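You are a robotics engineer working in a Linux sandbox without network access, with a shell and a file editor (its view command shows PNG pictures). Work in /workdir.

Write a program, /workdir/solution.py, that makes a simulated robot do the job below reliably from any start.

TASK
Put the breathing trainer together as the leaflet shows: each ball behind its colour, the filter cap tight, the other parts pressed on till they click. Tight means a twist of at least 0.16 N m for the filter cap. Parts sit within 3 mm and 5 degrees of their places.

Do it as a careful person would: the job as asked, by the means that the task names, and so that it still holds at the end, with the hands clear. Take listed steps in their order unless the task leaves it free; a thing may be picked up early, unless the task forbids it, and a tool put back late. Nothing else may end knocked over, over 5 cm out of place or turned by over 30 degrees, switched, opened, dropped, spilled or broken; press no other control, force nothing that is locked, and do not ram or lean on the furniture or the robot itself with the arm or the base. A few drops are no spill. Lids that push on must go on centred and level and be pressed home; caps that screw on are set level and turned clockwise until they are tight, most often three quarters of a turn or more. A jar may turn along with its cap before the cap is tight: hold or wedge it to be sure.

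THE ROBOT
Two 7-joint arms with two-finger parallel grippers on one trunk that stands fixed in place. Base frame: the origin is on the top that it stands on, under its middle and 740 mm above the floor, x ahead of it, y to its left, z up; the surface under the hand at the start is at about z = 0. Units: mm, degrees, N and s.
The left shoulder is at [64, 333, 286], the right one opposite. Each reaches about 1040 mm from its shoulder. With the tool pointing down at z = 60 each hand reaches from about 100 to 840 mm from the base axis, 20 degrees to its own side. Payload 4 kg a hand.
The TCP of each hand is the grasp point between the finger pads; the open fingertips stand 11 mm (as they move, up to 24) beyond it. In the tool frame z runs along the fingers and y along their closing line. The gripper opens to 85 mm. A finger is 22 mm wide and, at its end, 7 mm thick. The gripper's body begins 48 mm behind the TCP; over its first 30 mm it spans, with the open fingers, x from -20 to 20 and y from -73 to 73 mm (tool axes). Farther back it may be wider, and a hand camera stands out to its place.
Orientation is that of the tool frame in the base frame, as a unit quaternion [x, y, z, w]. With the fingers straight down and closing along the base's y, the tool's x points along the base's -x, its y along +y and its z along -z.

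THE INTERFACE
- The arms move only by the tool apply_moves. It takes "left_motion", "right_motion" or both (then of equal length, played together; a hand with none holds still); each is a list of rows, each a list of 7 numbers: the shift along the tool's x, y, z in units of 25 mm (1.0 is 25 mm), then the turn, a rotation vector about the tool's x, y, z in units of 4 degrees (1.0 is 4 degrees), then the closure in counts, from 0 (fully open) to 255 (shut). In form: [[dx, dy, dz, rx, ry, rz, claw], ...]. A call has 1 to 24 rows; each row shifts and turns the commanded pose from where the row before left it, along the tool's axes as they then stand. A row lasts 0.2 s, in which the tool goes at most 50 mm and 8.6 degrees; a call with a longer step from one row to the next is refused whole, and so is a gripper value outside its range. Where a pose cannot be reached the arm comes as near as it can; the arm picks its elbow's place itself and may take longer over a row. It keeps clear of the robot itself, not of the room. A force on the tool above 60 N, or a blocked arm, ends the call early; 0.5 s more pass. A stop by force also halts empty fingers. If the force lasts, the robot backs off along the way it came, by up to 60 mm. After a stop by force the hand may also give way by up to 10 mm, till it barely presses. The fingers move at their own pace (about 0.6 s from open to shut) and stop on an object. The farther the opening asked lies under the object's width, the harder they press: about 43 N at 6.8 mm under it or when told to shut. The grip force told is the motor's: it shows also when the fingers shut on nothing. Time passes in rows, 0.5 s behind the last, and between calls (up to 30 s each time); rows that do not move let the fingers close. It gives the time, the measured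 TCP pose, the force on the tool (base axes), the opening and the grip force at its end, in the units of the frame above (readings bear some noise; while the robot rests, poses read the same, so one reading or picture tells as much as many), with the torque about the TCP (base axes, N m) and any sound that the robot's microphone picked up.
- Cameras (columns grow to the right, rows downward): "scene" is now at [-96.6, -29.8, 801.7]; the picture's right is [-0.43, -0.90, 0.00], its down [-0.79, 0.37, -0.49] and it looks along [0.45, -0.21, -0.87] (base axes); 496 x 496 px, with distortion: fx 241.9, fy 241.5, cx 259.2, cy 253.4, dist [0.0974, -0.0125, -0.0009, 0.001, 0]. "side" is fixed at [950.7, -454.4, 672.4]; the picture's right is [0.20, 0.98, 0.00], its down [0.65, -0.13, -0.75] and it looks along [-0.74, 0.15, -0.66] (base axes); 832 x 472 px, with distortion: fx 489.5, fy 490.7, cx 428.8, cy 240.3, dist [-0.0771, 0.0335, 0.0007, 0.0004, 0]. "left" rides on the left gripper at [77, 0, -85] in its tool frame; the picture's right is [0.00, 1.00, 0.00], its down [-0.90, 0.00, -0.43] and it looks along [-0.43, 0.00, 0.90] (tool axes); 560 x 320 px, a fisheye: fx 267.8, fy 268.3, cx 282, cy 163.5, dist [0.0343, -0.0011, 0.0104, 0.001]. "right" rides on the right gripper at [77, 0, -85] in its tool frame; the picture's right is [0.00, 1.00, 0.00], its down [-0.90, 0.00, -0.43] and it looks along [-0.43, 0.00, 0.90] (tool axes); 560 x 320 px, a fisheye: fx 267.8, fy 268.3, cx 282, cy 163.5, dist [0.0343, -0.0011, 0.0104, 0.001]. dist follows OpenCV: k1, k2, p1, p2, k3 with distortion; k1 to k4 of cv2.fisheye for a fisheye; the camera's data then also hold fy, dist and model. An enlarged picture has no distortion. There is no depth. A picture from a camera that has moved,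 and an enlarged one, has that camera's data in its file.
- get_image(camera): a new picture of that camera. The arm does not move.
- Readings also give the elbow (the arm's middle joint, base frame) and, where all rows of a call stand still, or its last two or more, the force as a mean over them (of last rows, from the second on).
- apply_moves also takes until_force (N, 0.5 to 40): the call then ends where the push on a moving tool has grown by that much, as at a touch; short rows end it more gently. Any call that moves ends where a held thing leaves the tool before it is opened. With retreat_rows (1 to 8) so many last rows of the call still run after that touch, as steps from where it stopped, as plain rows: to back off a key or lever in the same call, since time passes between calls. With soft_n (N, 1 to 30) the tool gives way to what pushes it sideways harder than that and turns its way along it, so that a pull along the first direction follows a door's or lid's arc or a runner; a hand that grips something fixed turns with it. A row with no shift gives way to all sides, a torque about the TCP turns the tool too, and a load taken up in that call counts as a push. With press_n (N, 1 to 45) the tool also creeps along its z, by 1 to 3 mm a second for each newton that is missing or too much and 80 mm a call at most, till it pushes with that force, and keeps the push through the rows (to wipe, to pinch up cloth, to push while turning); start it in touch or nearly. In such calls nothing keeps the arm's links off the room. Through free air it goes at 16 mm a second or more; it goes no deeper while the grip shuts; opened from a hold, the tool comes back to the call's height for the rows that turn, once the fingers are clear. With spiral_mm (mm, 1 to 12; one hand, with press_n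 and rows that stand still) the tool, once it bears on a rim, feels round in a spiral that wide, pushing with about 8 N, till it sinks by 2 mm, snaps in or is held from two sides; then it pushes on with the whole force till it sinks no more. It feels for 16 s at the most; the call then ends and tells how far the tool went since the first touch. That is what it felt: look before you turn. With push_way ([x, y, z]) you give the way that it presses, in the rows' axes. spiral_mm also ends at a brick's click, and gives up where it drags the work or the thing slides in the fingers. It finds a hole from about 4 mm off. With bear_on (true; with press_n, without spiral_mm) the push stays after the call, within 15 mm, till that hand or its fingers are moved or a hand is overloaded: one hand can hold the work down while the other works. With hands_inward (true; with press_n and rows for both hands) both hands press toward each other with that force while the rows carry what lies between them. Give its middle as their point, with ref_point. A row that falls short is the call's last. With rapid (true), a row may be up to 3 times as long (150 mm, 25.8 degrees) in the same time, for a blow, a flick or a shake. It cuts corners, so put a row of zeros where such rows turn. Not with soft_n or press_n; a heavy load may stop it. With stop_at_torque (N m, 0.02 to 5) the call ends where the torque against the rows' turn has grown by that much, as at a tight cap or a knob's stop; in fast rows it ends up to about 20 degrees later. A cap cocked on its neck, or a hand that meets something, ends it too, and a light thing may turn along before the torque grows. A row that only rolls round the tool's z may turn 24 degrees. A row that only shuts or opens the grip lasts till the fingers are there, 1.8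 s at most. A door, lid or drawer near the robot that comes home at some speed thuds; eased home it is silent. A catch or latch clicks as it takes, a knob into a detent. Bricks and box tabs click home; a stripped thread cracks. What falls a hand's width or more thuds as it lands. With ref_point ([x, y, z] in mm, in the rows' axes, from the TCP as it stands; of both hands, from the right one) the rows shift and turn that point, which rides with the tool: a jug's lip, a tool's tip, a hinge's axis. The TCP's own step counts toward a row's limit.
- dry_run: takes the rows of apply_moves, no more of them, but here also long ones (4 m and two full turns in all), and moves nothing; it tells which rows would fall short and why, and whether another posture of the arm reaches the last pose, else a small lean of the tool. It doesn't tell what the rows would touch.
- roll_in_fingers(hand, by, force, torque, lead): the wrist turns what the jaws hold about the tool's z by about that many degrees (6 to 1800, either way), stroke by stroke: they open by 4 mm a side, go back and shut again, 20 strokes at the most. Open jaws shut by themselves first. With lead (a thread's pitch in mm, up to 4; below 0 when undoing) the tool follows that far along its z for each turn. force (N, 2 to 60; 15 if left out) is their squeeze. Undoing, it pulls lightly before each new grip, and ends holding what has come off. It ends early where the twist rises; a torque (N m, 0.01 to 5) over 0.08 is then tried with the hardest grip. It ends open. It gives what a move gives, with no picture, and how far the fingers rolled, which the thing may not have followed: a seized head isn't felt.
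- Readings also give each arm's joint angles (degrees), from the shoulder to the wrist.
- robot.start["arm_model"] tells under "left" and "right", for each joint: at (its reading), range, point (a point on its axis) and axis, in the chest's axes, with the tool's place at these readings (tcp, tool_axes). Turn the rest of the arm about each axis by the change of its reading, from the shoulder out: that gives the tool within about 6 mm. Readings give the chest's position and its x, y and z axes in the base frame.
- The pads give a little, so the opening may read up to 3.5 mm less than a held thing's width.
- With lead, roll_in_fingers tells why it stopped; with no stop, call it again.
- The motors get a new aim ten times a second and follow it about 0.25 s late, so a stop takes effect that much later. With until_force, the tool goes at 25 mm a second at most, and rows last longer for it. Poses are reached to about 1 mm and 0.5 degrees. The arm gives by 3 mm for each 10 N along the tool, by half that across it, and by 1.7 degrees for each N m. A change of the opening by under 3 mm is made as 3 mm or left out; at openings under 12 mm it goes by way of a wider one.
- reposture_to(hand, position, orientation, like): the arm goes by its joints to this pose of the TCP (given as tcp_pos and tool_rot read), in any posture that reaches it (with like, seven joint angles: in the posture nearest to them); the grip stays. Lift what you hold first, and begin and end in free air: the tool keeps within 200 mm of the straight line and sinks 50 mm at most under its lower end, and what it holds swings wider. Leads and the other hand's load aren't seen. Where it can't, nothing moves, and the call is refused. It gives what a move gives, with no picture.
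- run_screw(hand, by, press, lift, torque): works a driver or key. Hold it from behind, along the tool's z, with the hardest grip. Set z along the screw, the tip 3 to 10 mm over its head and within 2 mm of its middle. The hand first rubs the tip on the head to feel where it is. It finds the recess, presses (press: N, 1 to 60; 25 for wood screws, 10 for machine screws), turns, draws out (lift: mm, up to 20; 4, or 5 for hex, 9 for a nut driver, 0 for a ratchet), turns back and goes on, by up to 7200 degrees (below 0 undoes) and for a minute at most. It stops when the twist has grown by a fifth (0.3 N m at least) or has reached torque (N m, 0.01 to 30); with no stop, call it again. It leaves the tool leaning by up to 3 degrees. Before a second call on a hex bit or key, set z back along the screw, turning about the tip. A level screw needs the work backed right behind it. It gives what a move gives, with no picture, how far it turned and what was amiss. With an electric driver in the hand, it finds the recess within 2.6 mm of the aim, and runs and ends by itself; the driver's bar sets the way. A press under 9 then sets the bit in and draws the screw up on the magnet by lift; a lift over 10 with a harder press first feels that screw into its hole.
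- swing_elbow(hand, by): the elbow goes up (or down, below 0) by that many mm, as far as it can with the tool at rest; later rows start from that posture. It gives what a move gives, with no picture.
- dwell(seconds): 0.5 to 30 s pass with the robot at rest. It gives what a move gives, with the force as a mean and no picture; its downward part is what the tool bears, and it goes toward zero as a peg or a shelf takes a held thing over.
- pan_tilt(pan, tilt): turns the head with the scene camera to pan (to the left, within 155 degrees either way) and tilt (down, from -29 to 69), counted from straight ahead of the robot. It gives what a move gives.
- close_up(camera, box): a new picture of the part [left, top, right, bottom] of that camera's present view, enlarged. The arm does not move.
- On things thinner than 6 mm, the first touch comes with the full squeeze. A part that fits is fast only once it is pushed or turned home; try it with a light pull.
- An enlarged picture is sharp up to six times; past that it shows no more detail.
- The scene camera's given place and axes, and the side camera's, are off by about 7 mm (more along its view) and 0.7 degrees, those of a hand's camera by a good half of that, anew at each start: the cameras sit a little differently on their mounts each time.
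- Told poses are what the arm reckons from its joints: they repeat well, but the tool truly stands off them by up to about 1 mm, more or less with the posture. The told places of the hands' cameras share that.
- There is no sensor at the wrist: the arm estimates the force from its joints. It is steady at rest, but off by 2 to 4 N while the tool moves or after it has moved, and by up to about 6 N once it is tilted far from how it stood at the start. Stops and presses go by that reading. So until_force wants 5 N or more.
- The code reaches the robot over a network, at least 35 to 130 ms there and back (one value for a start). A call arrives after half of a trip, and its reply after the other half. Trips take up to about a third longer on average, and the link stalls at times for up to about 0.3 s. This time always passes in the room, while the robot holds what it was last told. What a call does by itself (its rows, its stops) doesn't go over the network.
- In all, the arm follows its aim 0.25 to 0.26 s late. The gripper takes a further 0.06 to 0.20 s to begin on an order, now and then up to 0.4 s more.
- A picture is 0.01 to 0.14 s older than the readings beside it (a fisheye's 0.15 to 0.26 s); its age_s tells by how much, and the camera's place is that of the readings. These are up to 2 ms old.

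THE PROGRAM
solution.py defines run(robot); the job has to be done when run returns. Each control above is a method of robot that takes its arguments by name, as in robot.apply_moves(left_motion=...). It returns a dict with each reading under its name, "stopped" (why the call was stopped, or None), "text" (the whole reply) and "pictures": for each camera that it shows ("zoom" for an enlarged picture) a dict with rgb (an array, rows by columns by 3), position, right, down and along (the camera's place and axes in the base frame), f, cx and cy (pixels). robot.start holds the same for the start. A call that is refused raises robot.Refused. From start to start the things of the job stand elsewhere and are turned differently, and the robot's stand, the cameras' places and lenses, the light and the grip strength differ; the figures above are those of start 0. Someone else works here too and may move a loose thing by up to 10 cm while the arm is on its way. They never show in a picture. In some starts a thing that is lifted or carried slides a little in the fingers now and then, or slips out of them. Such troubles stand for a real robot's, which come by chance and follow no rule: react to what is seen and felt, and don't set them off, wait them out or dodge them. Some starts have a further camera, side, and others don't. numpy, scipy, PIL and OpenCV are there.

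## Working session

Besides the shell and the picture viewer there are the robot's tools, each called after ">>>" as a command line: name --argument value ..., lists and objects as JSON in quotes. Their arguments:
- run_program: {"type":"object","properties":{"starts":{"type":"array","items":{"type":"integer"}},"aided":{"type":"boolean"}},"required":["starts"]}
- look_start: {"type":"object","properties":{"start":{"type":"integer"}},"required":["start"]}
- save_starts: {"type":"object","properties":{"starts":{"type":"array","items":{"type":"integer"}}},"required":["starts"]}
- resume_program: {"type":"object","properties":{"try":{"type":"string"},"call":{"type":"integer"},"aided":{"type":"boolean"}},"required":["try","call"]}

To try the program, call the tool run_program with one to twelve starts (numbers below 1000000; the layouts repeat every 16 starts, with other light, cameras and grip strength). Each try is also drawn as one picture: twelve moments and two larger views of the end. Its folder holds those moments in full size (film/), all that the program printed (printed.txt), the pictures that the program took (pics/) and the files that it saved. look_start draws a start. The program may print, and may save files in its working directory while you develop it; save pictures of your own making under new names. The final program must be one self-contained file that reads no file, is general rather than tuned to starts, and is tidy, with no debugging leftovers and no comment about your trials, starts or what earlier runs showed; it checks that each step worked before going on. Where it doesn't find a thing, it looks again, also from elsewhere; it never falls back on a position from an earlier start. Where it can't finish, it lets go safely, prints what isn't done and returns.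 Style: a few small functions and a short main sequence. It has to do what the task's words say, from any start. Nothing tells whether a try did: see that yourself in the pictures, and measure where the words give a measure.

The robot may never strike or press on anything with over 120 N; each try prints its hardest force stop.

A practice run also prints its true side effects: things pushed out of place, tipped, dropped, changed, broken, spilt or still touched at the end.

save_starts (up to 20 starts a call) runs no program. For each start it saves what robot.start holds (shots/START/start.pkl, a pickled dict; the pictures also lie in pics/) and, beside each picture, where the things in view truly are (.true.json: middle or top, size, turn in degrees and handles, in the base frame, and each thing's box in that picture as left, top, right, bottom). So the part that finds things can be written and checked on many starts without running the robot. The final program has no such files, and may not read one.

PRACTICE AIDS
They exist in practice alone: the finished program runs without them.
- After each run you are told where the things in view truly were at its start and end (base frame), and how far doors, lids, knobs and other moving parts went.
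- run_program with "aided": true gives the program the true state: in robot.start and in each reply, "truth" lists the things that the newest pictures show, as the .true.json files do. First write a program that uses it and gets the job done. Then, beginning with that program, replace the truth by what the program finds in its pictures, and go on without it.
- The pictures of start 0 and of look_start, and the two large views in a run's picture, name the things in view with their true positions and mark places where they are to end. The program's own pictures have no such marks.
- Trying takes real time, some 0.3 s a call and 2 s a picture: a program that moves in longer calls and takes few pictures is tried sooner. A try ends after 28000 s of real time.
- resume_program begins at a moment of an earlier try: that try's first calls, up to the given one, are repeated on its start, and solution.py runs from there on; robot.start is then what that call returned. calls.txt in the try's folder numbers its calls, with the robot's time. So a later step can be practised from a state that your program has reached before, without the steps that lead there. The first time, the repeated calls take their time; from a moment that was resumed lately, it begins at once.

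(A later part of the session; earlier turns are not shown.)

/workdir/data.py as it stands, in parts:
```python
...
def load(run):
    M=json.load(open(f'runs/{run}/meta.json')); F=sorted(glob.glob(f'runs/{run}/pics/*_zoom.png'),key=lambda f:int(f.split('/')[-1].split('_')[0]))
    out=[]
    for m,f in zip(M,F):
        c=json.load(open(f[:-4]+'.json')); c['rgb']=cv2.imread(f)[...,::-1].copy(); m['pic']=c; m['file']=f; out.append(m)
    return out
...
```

```bash
cd /workdir && sed -n 800,1185p solution.py
```

```text
        axes = [tool_axes(headings + by, leans) for by in (0, self.base.yaw() - part.yaw())]
        take, put = (hand.cost(grasp_point(foot, R, part.name), R, width + 14, things)
                     for foot, R in zip((part.p, self.base.at(seat)), axes))
        take = take + sum(3 * near ** 2 + near for old in tried for near in [flat(headings) @ flat(bearing(old[:, 0]))])
        cost = take[:, :, None] + put[:, None] + ((leans / 10) ** 2 * (1 + (leans < 0)))[..., None] + keyed * 1e6 * (1 - np.eye(len(headings)))
        lean, i, j = np.unravel_index(cost.argmin(), cost.shape)
        return axes[0][lean, i], axes[1][lean, j]

    def resight(self, part):
        """Looks at a part below the hand, brings its place up to date and tells how far it was off."""
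        was, others = part.middle(), self.things(but=part)
        view = self.look(was, 200 if part.name == 'bridge' or part.lying else 130)
        share = align(view, [part], others + [self.hand], np.eye(6)[:3] * 5 if part.name in TUBE_X else freedom(part), 8)
        if share * showing(view, part, others + [self.hand]) > .11:
            return norm((part.middle() - was)[:2])
        self.loose.remove(part)
        self.loose += filter(None, [not part.lying and spot(view, part.name, was, 110, others)])
        return np.inf

    def take(self, part, R):
        """Comes down on a part and grips it, provided that it stays where it was seen."""
        hand = self.hand
        narrow, wide = (15, part.span(R[:, 1])) if part.lying else [GRIPS[part.name].width] * 2
        hand.claw = int(255 - 3 * (wide + 16))
        if not self.travel(grasp_of(part, R) + UP * 70, R) or self.resight(part) > 4:
            return False
        if hand.move(grasp_of(part, R), R, until_force=15) and (part.lying or self.resight(part) < 3):
            hand.grip(narrow - 8)
            if narrow - 4 < hand.width < wide + 2:
                self.loose.remove(part)
                self.cleared.append(part.middle())
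                self.taken_at = hand.p, hand.R
                part.p = part.p - hand.R[:, 1] * dot(part.middle() - hand.p, hand.R[:, 1])
                hand.hold(part)
                return True
            hand.grip(wide + 16)
        hand.rise(70)
        return False

    def put_down(self, *poses):
        """Sets the held part down at a pose of the tool, or else back where it was taken. Returns where it left the fingers."""
        hand = self.hand
        for p, R in (*poses, self.taken_at):
            if self.travel(p + UP * 20, R) or hand.dropped:
                break
        if not hand.dropped:
            hand.move(hand.p * [1, 1, 0], until_force=6)
        left_at = hand.p
        hand.let_go()
        hand.move(hand.p - hand.R[:, 2] * 70)
        return left_at

    def effort(self, p, R, width):
        """The cost of coming straight down to poses and backing off them, with the fingers open for that width."""
        return sum(self.hand.cost(p + by, R, width + 16, self.things()) for by in (0, 200 * UP, -70 * R[..., 2]))

    def free_spots(self, near):
        """Roomy spots on the table, between the places where things stand or stood."""
        known = np.array([thing.p for thing in self.things() if thing.p[2] < 25] + self.cleared)
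        spots = (.45 * (known + known[:, None]) + .1 * self.base.p).reshape(-1, 3)
        spots = np.unique((spots / 30).round(), axis=0) * [30, 30, 0]
        room = np.min([robot_gap(spots)] + [thing.gap(spots + UP * 10) for thing in self.things()], 0)
        return spots[np.argsort(norm(spots - near) / 15 - room.clip(0, 90))[:20]]

    def pinches(self, part):
        """The ways to pinch a fallen part: the cost, the part as pinched and the tool's axes.
        The fingers keep off the end that points away from the wrist, as the part is to stand on it."""
        on_end = part.tilt() > 170 and part.name != 'bridge'
        for by, lean in product(range(0, 360, 45 if on_end else 90 if max(part.half) < 30 else 180), (-50, -35, -20, 0, 15, 30, 40)):
            R, ways = tool_axes(part.yaw() + by, lean), []
            for off_end in [part.height / 2] if by % 180 or on_end else np.linspace(13, part.height, 7):
                held = copy(part)
                held.R, held.held_at = turn(UP * by * on_end) @ part.R, off_end if (lean < 0) == (by > 0) else part.height - off_end
                ways.append((self.effort(grasp_of(held, R), R, held.span(R[:, 1])) + (3 * off_end / part.height - 1.5) ** 4, held, R))
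            yield cheapest(ways)

    def landing(self, part, R, tilt, spots):
        """The best way to put down at that tilt a part that was taken with axes R: the cost and the tool's pose."""
        options, others = [(np.inf, None)], [thing for thing in self.things() if norm(thing.p - part.p) > 0]
        for then in (Thing(part.name, np.zeros(3), yaw, tilt) for yaw in range(0, 360, 20)):
            p1, R1, R2 = spots + then.at(part.local(grasp_of(part, R))), then.R @ part.R.T @ R, tool_axes(then.yaw(), 40)
            if R1[2, 2] > -.3 or abs(R1[2, 1]) > .25:
                break
            body = spots + UP * 10 + np.linspace(-.5, .5, 5)[:, None, None] * flat(then.yaw()) * then.span(flat(then.yaw()))
            room = np.min([thing.gap(body).min(0) for thing in others], 0) - then.half[1]
            cost = self.effort(p1, R1, part.span(R[:, 1])) + 10 * np.exp(2 - room / 4) + np.arange(len(spots)) / 20
            if LANDINGS[part.name][tilt]:
                cost += 15 * LANDINGS[part.name][tilt] + self.effort(spots + grasp_of(then, R2), R2, then.span(R2[:, 1]))
            options.append((cost.min(), (p1[cost.argmin()], R1)))
        return cheapest(options)

    def rescue(self, part, tried):
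        """Stands a fallen part up by leaning over it; where there is no room for that, lays it down in a handier way."""
        spots, options = self.free_spots(part.p), [(np.inf,)]
        for (cost, held, R), tilt in product(self.pinches(part), LANDINGS[part.name]):
            cost += 15 * sum(norm(R - old).max() < .2 for old in tried)
            if cost < 60:
                more, pose = self.landing(held, R, tilt, spots)
                options.append((cost + more, held, R, pose))
        if cheapest(options)[0] == np.inf:
            raise Stuck(f'the {part.name} lies where I cannot take it')
        _, held, R, pose = cheapest(options)
        part.R, part.held_at = held.R, held.held_at
        tried.append(R)
        if self.take(part, R):
            self.search(part.name, self.put_down(pose))

    def pick(self, name, seat):
        """Takes an upright part, and returns it with the tool's axes for setting it on."""
        last, tried = self.base.p, []
        for _ in range(16):
            if not self.nearest(name, last):
                self.search(name, last)
            part = self.nearest(name, last)
            last = part.p
            if part.lying:
                self.rescue(part, tried)
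                continue
            R, R_seat = self.plan(part, seat, tried)
            if self.take(part, R):
                return part, R_seat
            tried.append(R)
        raise Stuck('I cannot get hold of the ' + name)

    def nearest(self, name, to):
        return min([part for part in self.loose if part.name == name], key=lambda part: (part.lying, norm(part.p - to)), default=None)

    def holding(self, part):
        """Whether the part is still in the fingers; if so it is placed where they carry it."""
        hand = self.hand
        part.p, part.R = hand.p + hand.R @ hand.load.foot, hand.R @ hand.load.axes
        return hand.width > GRIPS[part.name].width - 5

    def regauge(self, view, part, doubt):
        """Corrects the held part's place; it counts as having slid only if that suits the picture better by doubt."""
        hand, slid = self.hand, copy(part)
        free = np.vstack([np.eye(6)[:3] * 3, np.r_[0, 0, 0, hand.R[:, 1] * 2]])
        if align(view, [slid], [hand], free, 8) > align(view, [part], [hand], free / 5, 2) + doubt:
            part.p, part.R = slid.p, slid.R
        hand.hold(part)

    def aim(self, part, seat, R, doubt):
        """Brings the held part over its seat, looks at both, and returns the pose that seats it; None if it fell."""
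        hand, over = self.hand, UP * (GRIPS[part.name].entry + 30)
        for _ in range(8):
            p, R = self.seating(part, seat, R)
            near = norm((p - hand.p)[:2]) < 10 and norm(R - hand.R).max() < .2
            there = hand.move(p + over, R) if near else self.travel(p + over, R)
            view = self.look(self.base.at(seat) / 2 + self.base.p / 2 + UP * 10, 320)
            if not self.holding(part):
                return None
            was = part.p
            self.regauge(view, part, doubt)
            if self.follow_base(view, [hand, part]) < 3 and norm(part.p - was) < 3 and there:
                return self.seating(part, seat, R)
        raise Stuck('I cannot line up the ' + part.name)

    def seating(self, part, seat, R):
        """The tool's pose near the axes R at which the held part sits upright in its seat."""
        foot, axes = self.hand.load[:2]
        tilt = np.degrees(np.cross(R @ axes[:, 2], UP))
        R = turn(tilt * (norm(tilt) > 2.5 and part.name not in TUBE_X)) @ R
        if part.name == 'bridge':
            R = turn(UP * wrap(self.base.yaw() - bearing(R @ axes[:, 0]))) @ R
        return self.base.at(seat) - R @ foot, R

    def set_on(self, part, seat, R):
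        """Slides the held part onto its seat with a light push and returns the hand's height when home; None if it fell."""
        hand, grip, clicks = self.hand, GRIPS[part.name], self.hand.clicks
        for attempt, doubt in enumerate((.19, .13, .05, .05, .05)):
            pose = self.aim(part, seat, R, doubt)
            if not pose:
                return None
            p, R = pose
            hand.move(p + UP * (grip.entry + 3 * (grip.entry > 0)), R, step=20)
            if grip.entry:
                feel = dict(spiral_mm=3 + attempt, **hand.pushing(16)) if attempt else hand.pushing(12)
                hand.still(8 + grip.entry // 2, **feel)
            if hand.clicks > clicks:
                return p[2]
            if not self.holding(part):
                return None
            if -8 < hand.p[2] - p[2] < grip.proud or not self.lift_off(part):
                return p[2]
        raise Stuck(f'the {part.name} does not go on')

    def lift_off(self, part):
        """Lifts the held part from its seat and tells whether it came off; if the base comes up too, sets both down again."""
        hand, down, base, in_front = self.hand, self.hand.p, copy(self.base), [*self.built, self.hand, part]
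        hand.rise(40)
        view = self.look(base.p + UP * 20, 320)
        if not self.holding(part):
            return True
        align(view, [base], in_front, ON_TABLE * 5, 8)
        if showing(view, base, in_front) > .4:
            return True
        hand.move(down, until_force=10)
        return False

    def release(self):
        self.hand.let_go()
        self.hand.rise(45)

    def press(self, home, most, clicks):
        """Pushes harder and harder on one spot, until the part clicks or the hand sinks past its home height."""
        hand, spot = self.hand, self.hand.p
        for force in range(most, 15, -4)[::-1]:
            if hand.clicks > clicks or hand.p[2] < home - 3:
                break
            hand.push(force, spot)

    def over_top(self, part, opening):
        """The most upright pose that bears on a part's top: with the palm of the open hand, or with the shut fingertips."""
        headings, leans = np.meshgrid(part.yaw() + np.arange(0, 360, 10.), np.arange(0, 31, 3.))
        hand, R = self.hand, tool_axes(headings, leans)
        contact = R[..., 2] * PALM if opening else R[..., 2] * tip_length(0) + R[..., 0] * leans[..., None].clip(0, 9)
        p = part.p + UP * part.height - contact
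        cost = hand.cost(p + UP * 4, R, opening, self.things(but=part)) + hand.cost(p - UP * 10, R, opening, []) + (leans / 2) ** 2
        best = np.unravel_index(cost.argmin(), cost.shape)
        return p[best], R[best]

    def press_top(self, part, clicks):
        """Looks where a part has got to, and presses it home from above."""
        hand, opening = self.hand, GRIPS[part.name].top
        clear = 75 if opening else 10
        p, R = self.over_top(part, opening)
        if not self.travel(p + UP * (clear + 30), R):
            return
        hand.grip(opening)
        self.follow_base(self.look(part.p / 2 + self.base.p / 2 + UP * 10, 320), [hand])
        p, R = self.over_top(part, opening)
        if self.travel(p + UP * clear, R) and hand.move(p + UP * 8, R, until_force=15):
            hand.still(8, **hand.pushing(12))
            self.press(p[2] - 8, 45, clicks)
            if hand.clicks <= clicks:
                hand.move(hand.p - UP * 3, step=1)
        hand.grip(opening * 1.25)
        hand.rise(clear + 35)

    def regrip(self, part, seat, tried):
        """Grips a part on its seat from a side not yet tried, which sets it straight.
        Returns the hand's height when home; None if the part is not there."""
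        hand, width, R = self.hand, GRIPS[part.name].width, self.plan(part, seat, tried)[0]
        p = grasp_of(part, R)
        hand.grip(width + 14)
        if self.travel(p + UP * 45, R) and hand.move(p + UP * 3, R, until_force=15):
            hand.grip(width - 5)
            if hand.width > width - 3:
                hand.grip(width - 9)
                return p[2]
        self.release()
        return None

    def click_home(self, part, seat, home, clicks):
        """Presses the held part until it clicks: in the grip, on its top, and in a new grip. False if it fell off."""
        hand, R = self.hand, self.hand.R
        for attempt in range(4):
            if attempt:
                home, R = self.regrip(part, seat, [R]), hand.R
            if home is None:
                return False
            self.press(home, 45, clicks)
            self.release()
            if hand.clicks <= clicks:
                self.press_top(part, clicks)
            if hand.clicks > clicks:
                return True
        raise Stuck(f'the {part.name} does not click')

    def stroke(self, foot):
        """The longest clockwise turn of the hand round the filter cap that takes little lean."""
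        hand, best = self.hand, (np.inf, None)
        things = [thing for thing in self.things() if thing.name not in ('filter', 'filter cap')]
        for lean in np.arange(0, 33, 4.):
            R = tool_axes(bearing(foot - hand.shoulder) + np.arange(160, -161, -8.), lean)
            free = hand.cost(grasp_point(foot, R, 'filter cap'), R, 54, things) < 12
            run = max((run[free[run]] for run in np.split(np.arange(len(R)), np.flatnonzero(~free))), key=len)
            if len(run) > 3:
                best = min(best, (THREAD_TURN / 8 / (len(run) - 1) + (lean / 10) ** 2, R[run]), key=lambda b: b[0])
        if best[1] is None:
            raise Stuck('there is no room to turn the filter cap')
        return best[1]

    def tighten(self, cap, seat):
        """Turns the cap on, stroke by stroke, pressing the base to the table, until the twist stops it twice."""
        hand, turned, R = self.hand, 0, self.stroke(cap.p)
        foot = lambda: self.base.at(seat - UP * THREAD_DEPTH * min(turned / THREAD_TURN, 1))
        while turned < THREAD_TURN + 400:
            yaw = self.base.yaw()
            hand.grip(53)
            if not self.travel(grasp_point(foot(), R[0], cap.name) + UP * 40, R[0], 90):
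                break
            cap.p = foot()
            if self.follow_base(self.look(self.base.p + UP * 20, 230), [hand]) > 4:
                R = self.stroke(foot())
                continue
            turned += wrap(self.base.yaw() - yaw)
            hand.move(grasp_point(foot(), R[0], cap.name), R[0], step=20)
            hand.grip(31)
            hand.still(3, **hand.pushing(20))
            done, stops = 0, []
            while done < len(R) * 8 - 16 and len(stops) < 8:
                rest = R[int(done / 8 + 1.5):]
                P = grasp_point(foot(), rest, cap.name)
                twist = .3 if turned < THREAD_TURN + 100 else .2
                hand.move(np.c_[P[:, :2], hand.p[2] + 0 * P[:, 2]], rest, **hand.pushing(20), stop_at_torque=twist)
                done = (bearing(R[0, :, 1]) - bearing(hand.R[:, 1]) + 20) % 360 - 20
                if not hand.stopped:
                    break
                stops.append(done)
                if len(stops) > 1 and stops[-1] - stops[-2] < 25 and turned + done > THREAD_TURN - 80:
                    cap.p = self.base.at(seat - UP * THREAD_DEPTH)
                    return
            if done < 10:
                break
            turned += done
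        raise Stuck('the filter cap does not get tight')

    def ball_inside(self, ball):
        """Looks straight down the ball's tube."""
        ball.p = ball.p * [1, 1, 0] + UP * 30
        view = self.view_of(ball.p, 290, 100, 0, -16, 190)
        return np.percentile(off_colour(view.sample(ball.p + UP * 15 + 8 * flat(np.arange(0, 360, 10))), ball.name), 10) < 1.3

    def fit(self, name, seat):
        """Does one step of the leaflet."""
        hand, seat = self.hand, np.array(seat, float)
        for _ in range(4):
            part, R = self.pick(name, seat)
            clicks = hand.clicks
            home = self.set_on(part, seat, R)
            part = Thing(name, self.base.at(seat), self.base.yaw())
            self.built.append(part)
            if home is None:
                home = self.feel_for(part, seat)
            if home is not None and self.fasten(part, seat, home, clicks):
                return
            self.built.remove(part)
            self.search(name, hand.p)
        raise Stuck(f'the {name} keeps falling')

    def feel_for(self, part, seat):
        """A part that fell over its seat may have dropped onto it. Returns the hand's height when home; None if it is not there."""
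        hand = self.hand
        hand.load = None
        if norm((hand.p - part.p)[:2]) > 40:
            return None
        return hand.p[2] if part.name in TUBE_X else self.regrip(part, seat, []) or self.regrip(part, seat, [hand.R])

    def fasten(self, part, seat, home, clicks):
        """Makes fast a part that the hand holds on its seat, lets it go and tells whether it stayed there."""
        if part.name in TUBE_X:
            self.release()
            return self.ball_inside(part)
        if part.name == 'filter':
            self.press(home + 4, 28, clicks)
        elif part.name == 'filter cap':
            self.release()
            self.tighten(part, seat)
        else:
            return self.click_home(part, seat, home, clicks)
        self.release()
        return True

    def finish(self):
        """Puts back whatever is still held, lets go and takes the hand clear."""
        hand = self.hand
        if hand.load:
            self.put_down()
        hand.let_go()
        hand.rise(280 - hand.p[2])


def run(robot):
    job, left = Job(robot), list(STEPS)
    try:
        job.look_round()
        job.calibrate()
        job.survey()
        while left:
            job.fit(*left[0])
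            left.pop(0)
    except (Stuck, robot.Refused) as why:
        print(f'Stopped: {why}. Not done: ' + ', '.join(name for name, _ in left))
    if job.hand:
        job.finish()
```

```bash
cd /workdir && for d in runs/050_start* runs/051_start*; do echo "$d: $(awk '{print $4}' $d/calls.txt | sort | uniq -c | tr -s ' ' | tr '\n' ';') pics=$(ls $d/pics/*.png 2>/dev/null | wc -l)"; done; ls runs/051_start317/pics | head -20
```

```text
runs/050_start304:  334 apply_moves; 67 close_up; 1 reposture_to; pics=71
runs/050_start305:  306 apply_moves; 59 close_up; 1 reposture_to; pics=63
runs/050_start306:  334 apply_moves; 63 close_up; 4 reposture_to; pics=67
runs/050_start307:  348 apply_moves; 65 close_up; 3 reposture_to; pics=69
runs/050_start308:  371 apply_moves; 67 close_up; 7 reposture_to; pics=71
runs/050_start309:  365 apply_moves; 68 close_up; 4 reposture_to; pics=72
runs/050_start310:  357 apply_moves; 64 close_up; 6 reposture_to; pics=68
runs/050_start311:  304 apply_moves; 60 close_up; 2 reposture_to; pics=64
runs/050_start312:  304 apply_moves; 58 close_up; 2 reposture_to; pics=62
runs/050_start313:  318 apply_moves; 63 close_up; 2 reposture_to; pics=67
runs/050_start314:  387 apply_moves; 69 close_up; 8 reposture_to; pics=73
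runs/050_start315:  308 apply_moves; 59 close_up; 2 reposture_to; pics=63
runs/051_start316:  325 apply_moves; 64 close_up; 2 reposture_to; pics=68
runs/051_start317:  389 apply_moves; 66 close_up; 8 reposture_to; pics=70
runs/051_start318:  292 apply_moves; 57 close_up; 1 reposture_to; pics=61
runs/051_start319:  294 apply_moves; 59 close_up; 2 reposture_to; pics=63
runs/051_start320:  305 apply_moves; 59 close_up; 1 reposture_to; pics=63
runs/051_start321:  302 apply_moves; 59 close_up; 2 reposture_to; pics=63
runs/051_start322:  291 apply_moves; 58 close_up; 2 reposture_to; pics=62
runs/051_start323:  331 apply_moves; 64 close_up; 3 reposture_to; pics=68
runs/051_start324:  405 apply_moves; 72 close_up; 9 reposture_to; pics=76
runs/051_start325:  299 apply_moves; 58 close_up; 1 reposture_to; pics=62
runs/051_start326:  387 apply_moves; 68 close_up; 7 reposture_to; pics=72
runs/051_start327:  303 apply_moves; 62 close_up; 1 reposture_to; pics=66
000_left.json
000_left.png
000_right.json
000_right.png
000_scene.json
000_scene.png
000_side.json
000_side.png
001_zoom.json
001_zoom.png
009_zoom.json
009_zoom.png
014_zoom.json
014_zoom.png
019_zoom.json
019_zoom.png
024_zoom.json
024_zoom.png
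029_zoom.json
029_zoom.png
```

```bash
cd /workdir && python3 - <<'E'
import json,glob,os
for d in sorted(glob.glob('runs/05[01]_start*')):
    fs=sorted(glob.glob(d+'/pics/*_zoom.json'))
    z=[]
    for f in fs:
        j=json.load(open(f))
        z.append(int(j['position'][2]))
    # end of survey = first low picture after the run of high views that follows calibration
    hi=[i for i,v in enumerate(z) if v>395]
    print(os.path.basename(d),len(z),'high views at',hi)
E
```

```text
050_start304 67 high views at [0, 1, 5, 6, 7, 8, 9, 10, 11, 32, 35]
050_start305 59 high views at [0, 1, 5, 6, 7, 8, 9, 10, 11]
050_start306 63 high views at [0, 1, 5, 6, 7, 8, 9, 10, 11, 12, 13, 15, 16]
050_start307 65 high views at [0, 1, 5, 6, 7, 8, 9, 10, 11, 12, 13, 15, 16, 17]
050_start308 67 high views at [0, 1, 5, 6, 7, 8, 9, 10, 53]
050_start309 68 high views at [0, 1, 5, 6, 7, 8, 9, 10, 11, 12, 13, 15, 16, 17, 51]
050_start310 64 high views at [0, 1, 5, 6, 7, 8, 9, 10, 11, 12]
050_start311 60 high views at [0, 1, 5, 6, 7, 8, 9, 10, 11, 12]
050_start312 58 high views at [0, 1, 5, 6, 7, 8, 9, 10, 11]
050_start313 63 high views at [0, 1, 5, 6, 7, 8, 9, 10, 11, 12, 13, 15, 16]
050_start314 69 high views at [0, 1, 5, 6, 7, 8, 9, 10, 11, 14]
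050_start315 59 high views at [0, 1, 5, 6, 7, 8, 9, 10, 11]
051_start316 64 high views at [0, 1, 5, 6, 7, 8, 9, 10, 11, 12, 13, 15, 16]
051_start317 66 high views at [0, 1, 5, 6, 7, 8, 9, 10]
051_start318 57 high views at [0, 1, 5, 6, 7, 8, 9, 10]
051_start319 59 high views at [0, 1, 5, 6, 7, 8, 9, 10, 11]
051_start320 59 high views at [0, 1, 5, 6, 7, 8, 9, 10, 11]
051_start321 59 high views at [0, 1, 5, 6, 7, 8, 9, 10, 11]
051_start322 58 high views at [0, 1, 5, 6, 7, 8, 9, 10]
051_start323 64 high views at [0, 1, 5, 6, 7, 8, 9, 10, 11, 12, 13, 15, 16, 17]
051_start324 72 high views at [0, 1, 5, 6, 7, 8, 9, 10]
051_start325 58 high views at [0, 1, 5, 6, 7, 8, 9, 10, 11]
051_start326 68 high views at [0, 1, 5, 6, 7, 8, 9, 10, 11, 12]
051_start327 62 high views at [0, 1, 5, 6, 7, 8, 9, 10, 17]
```

```bash
cd /workdir && python3 - <<'E'
import glob
from PIL import Image, ImageDraw
cases=[('050_start304',range(29,39)),('050_start308',range(49,59)),('050_start309',range(47,57)),('050_start314',range(11,21)),('051_start327',range(13,23))]
W,H=300,230
for k,group in enumerate((cases[:3],cases[3:])):
    sheet=Image.new('RGB',(W*5,H*2*len(group)))
    for r,(d,idx) in enumerate(group):
        fs=sorted(glob.glob(f'runs/{d}/pics/*_zoom.png'))
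        for c,i in enumerate(idx):
            im=Image.open(fs[i]).convert('RGB'); im.thumbnail((W-4,H-4))
            x,y=(c%5)*W,(2*r+c//5)*H
            sheet.paste(im,(x,y)); ImageDraw.Draw(sheet).text((x+3,y+3),f'{d[-3:]} #{i}',fill=(255,255,0))
    sheet.save(f'midjob_{k}.png')
E
```

```text
(no output)
```

View /workdir/midjob_0.png

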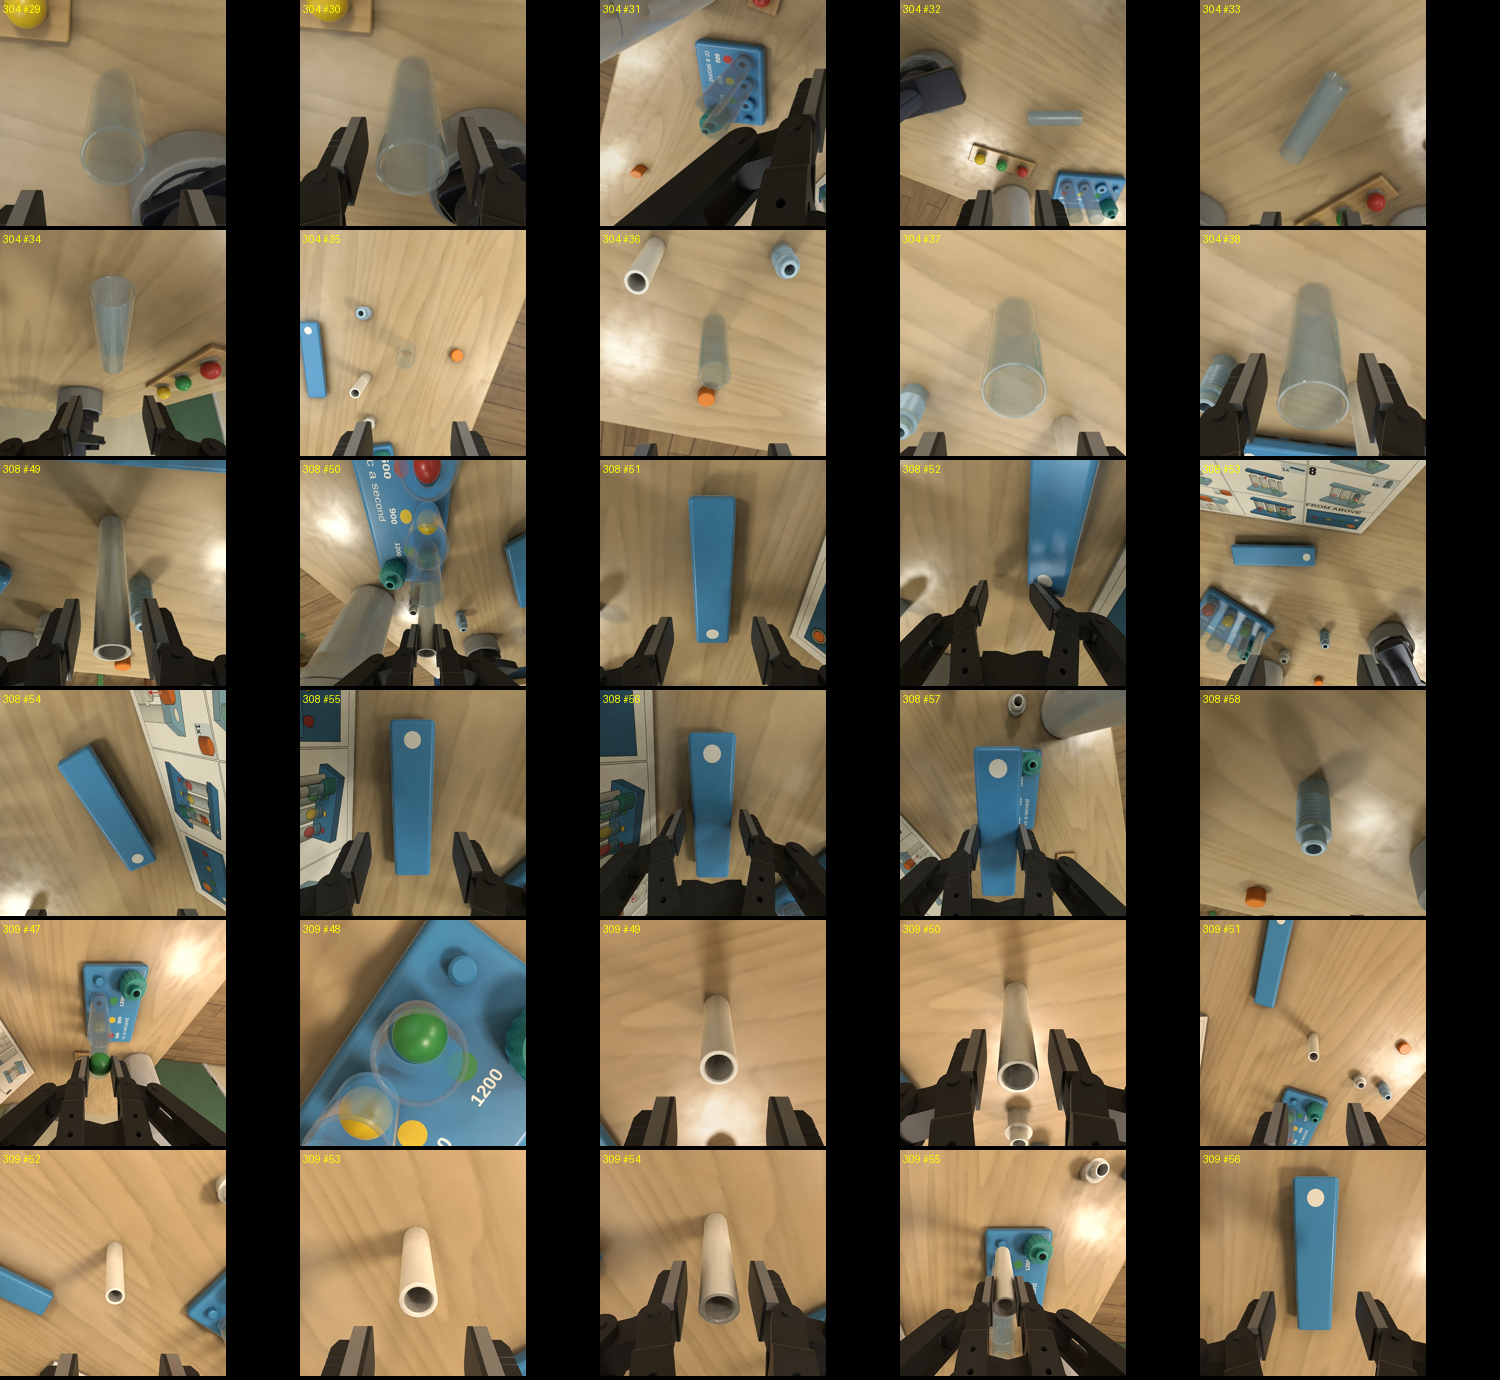

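View /workdir/midjob_1.png

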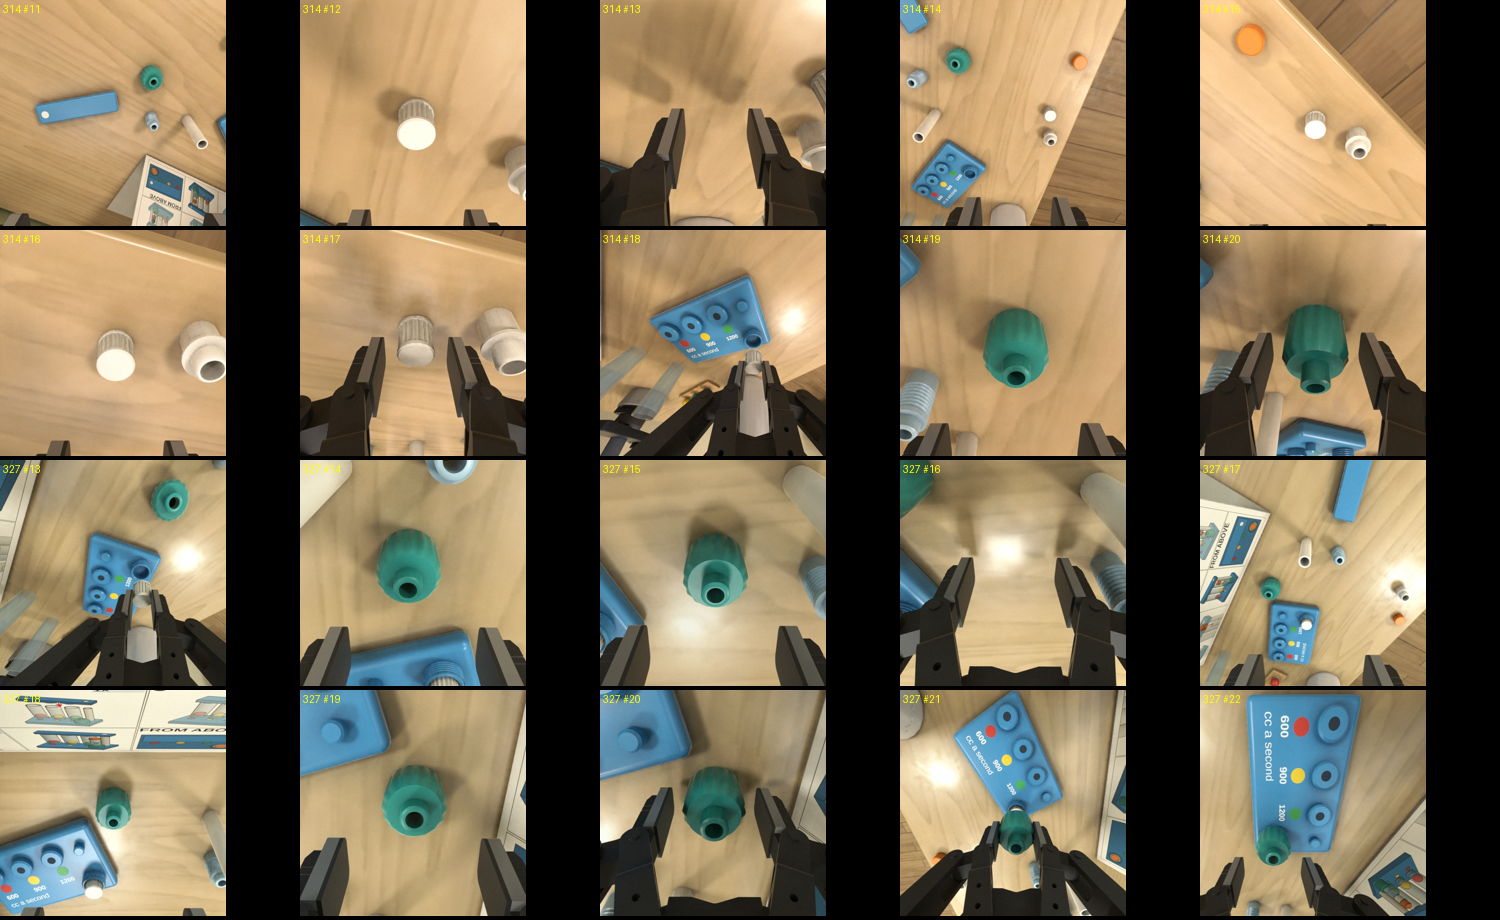

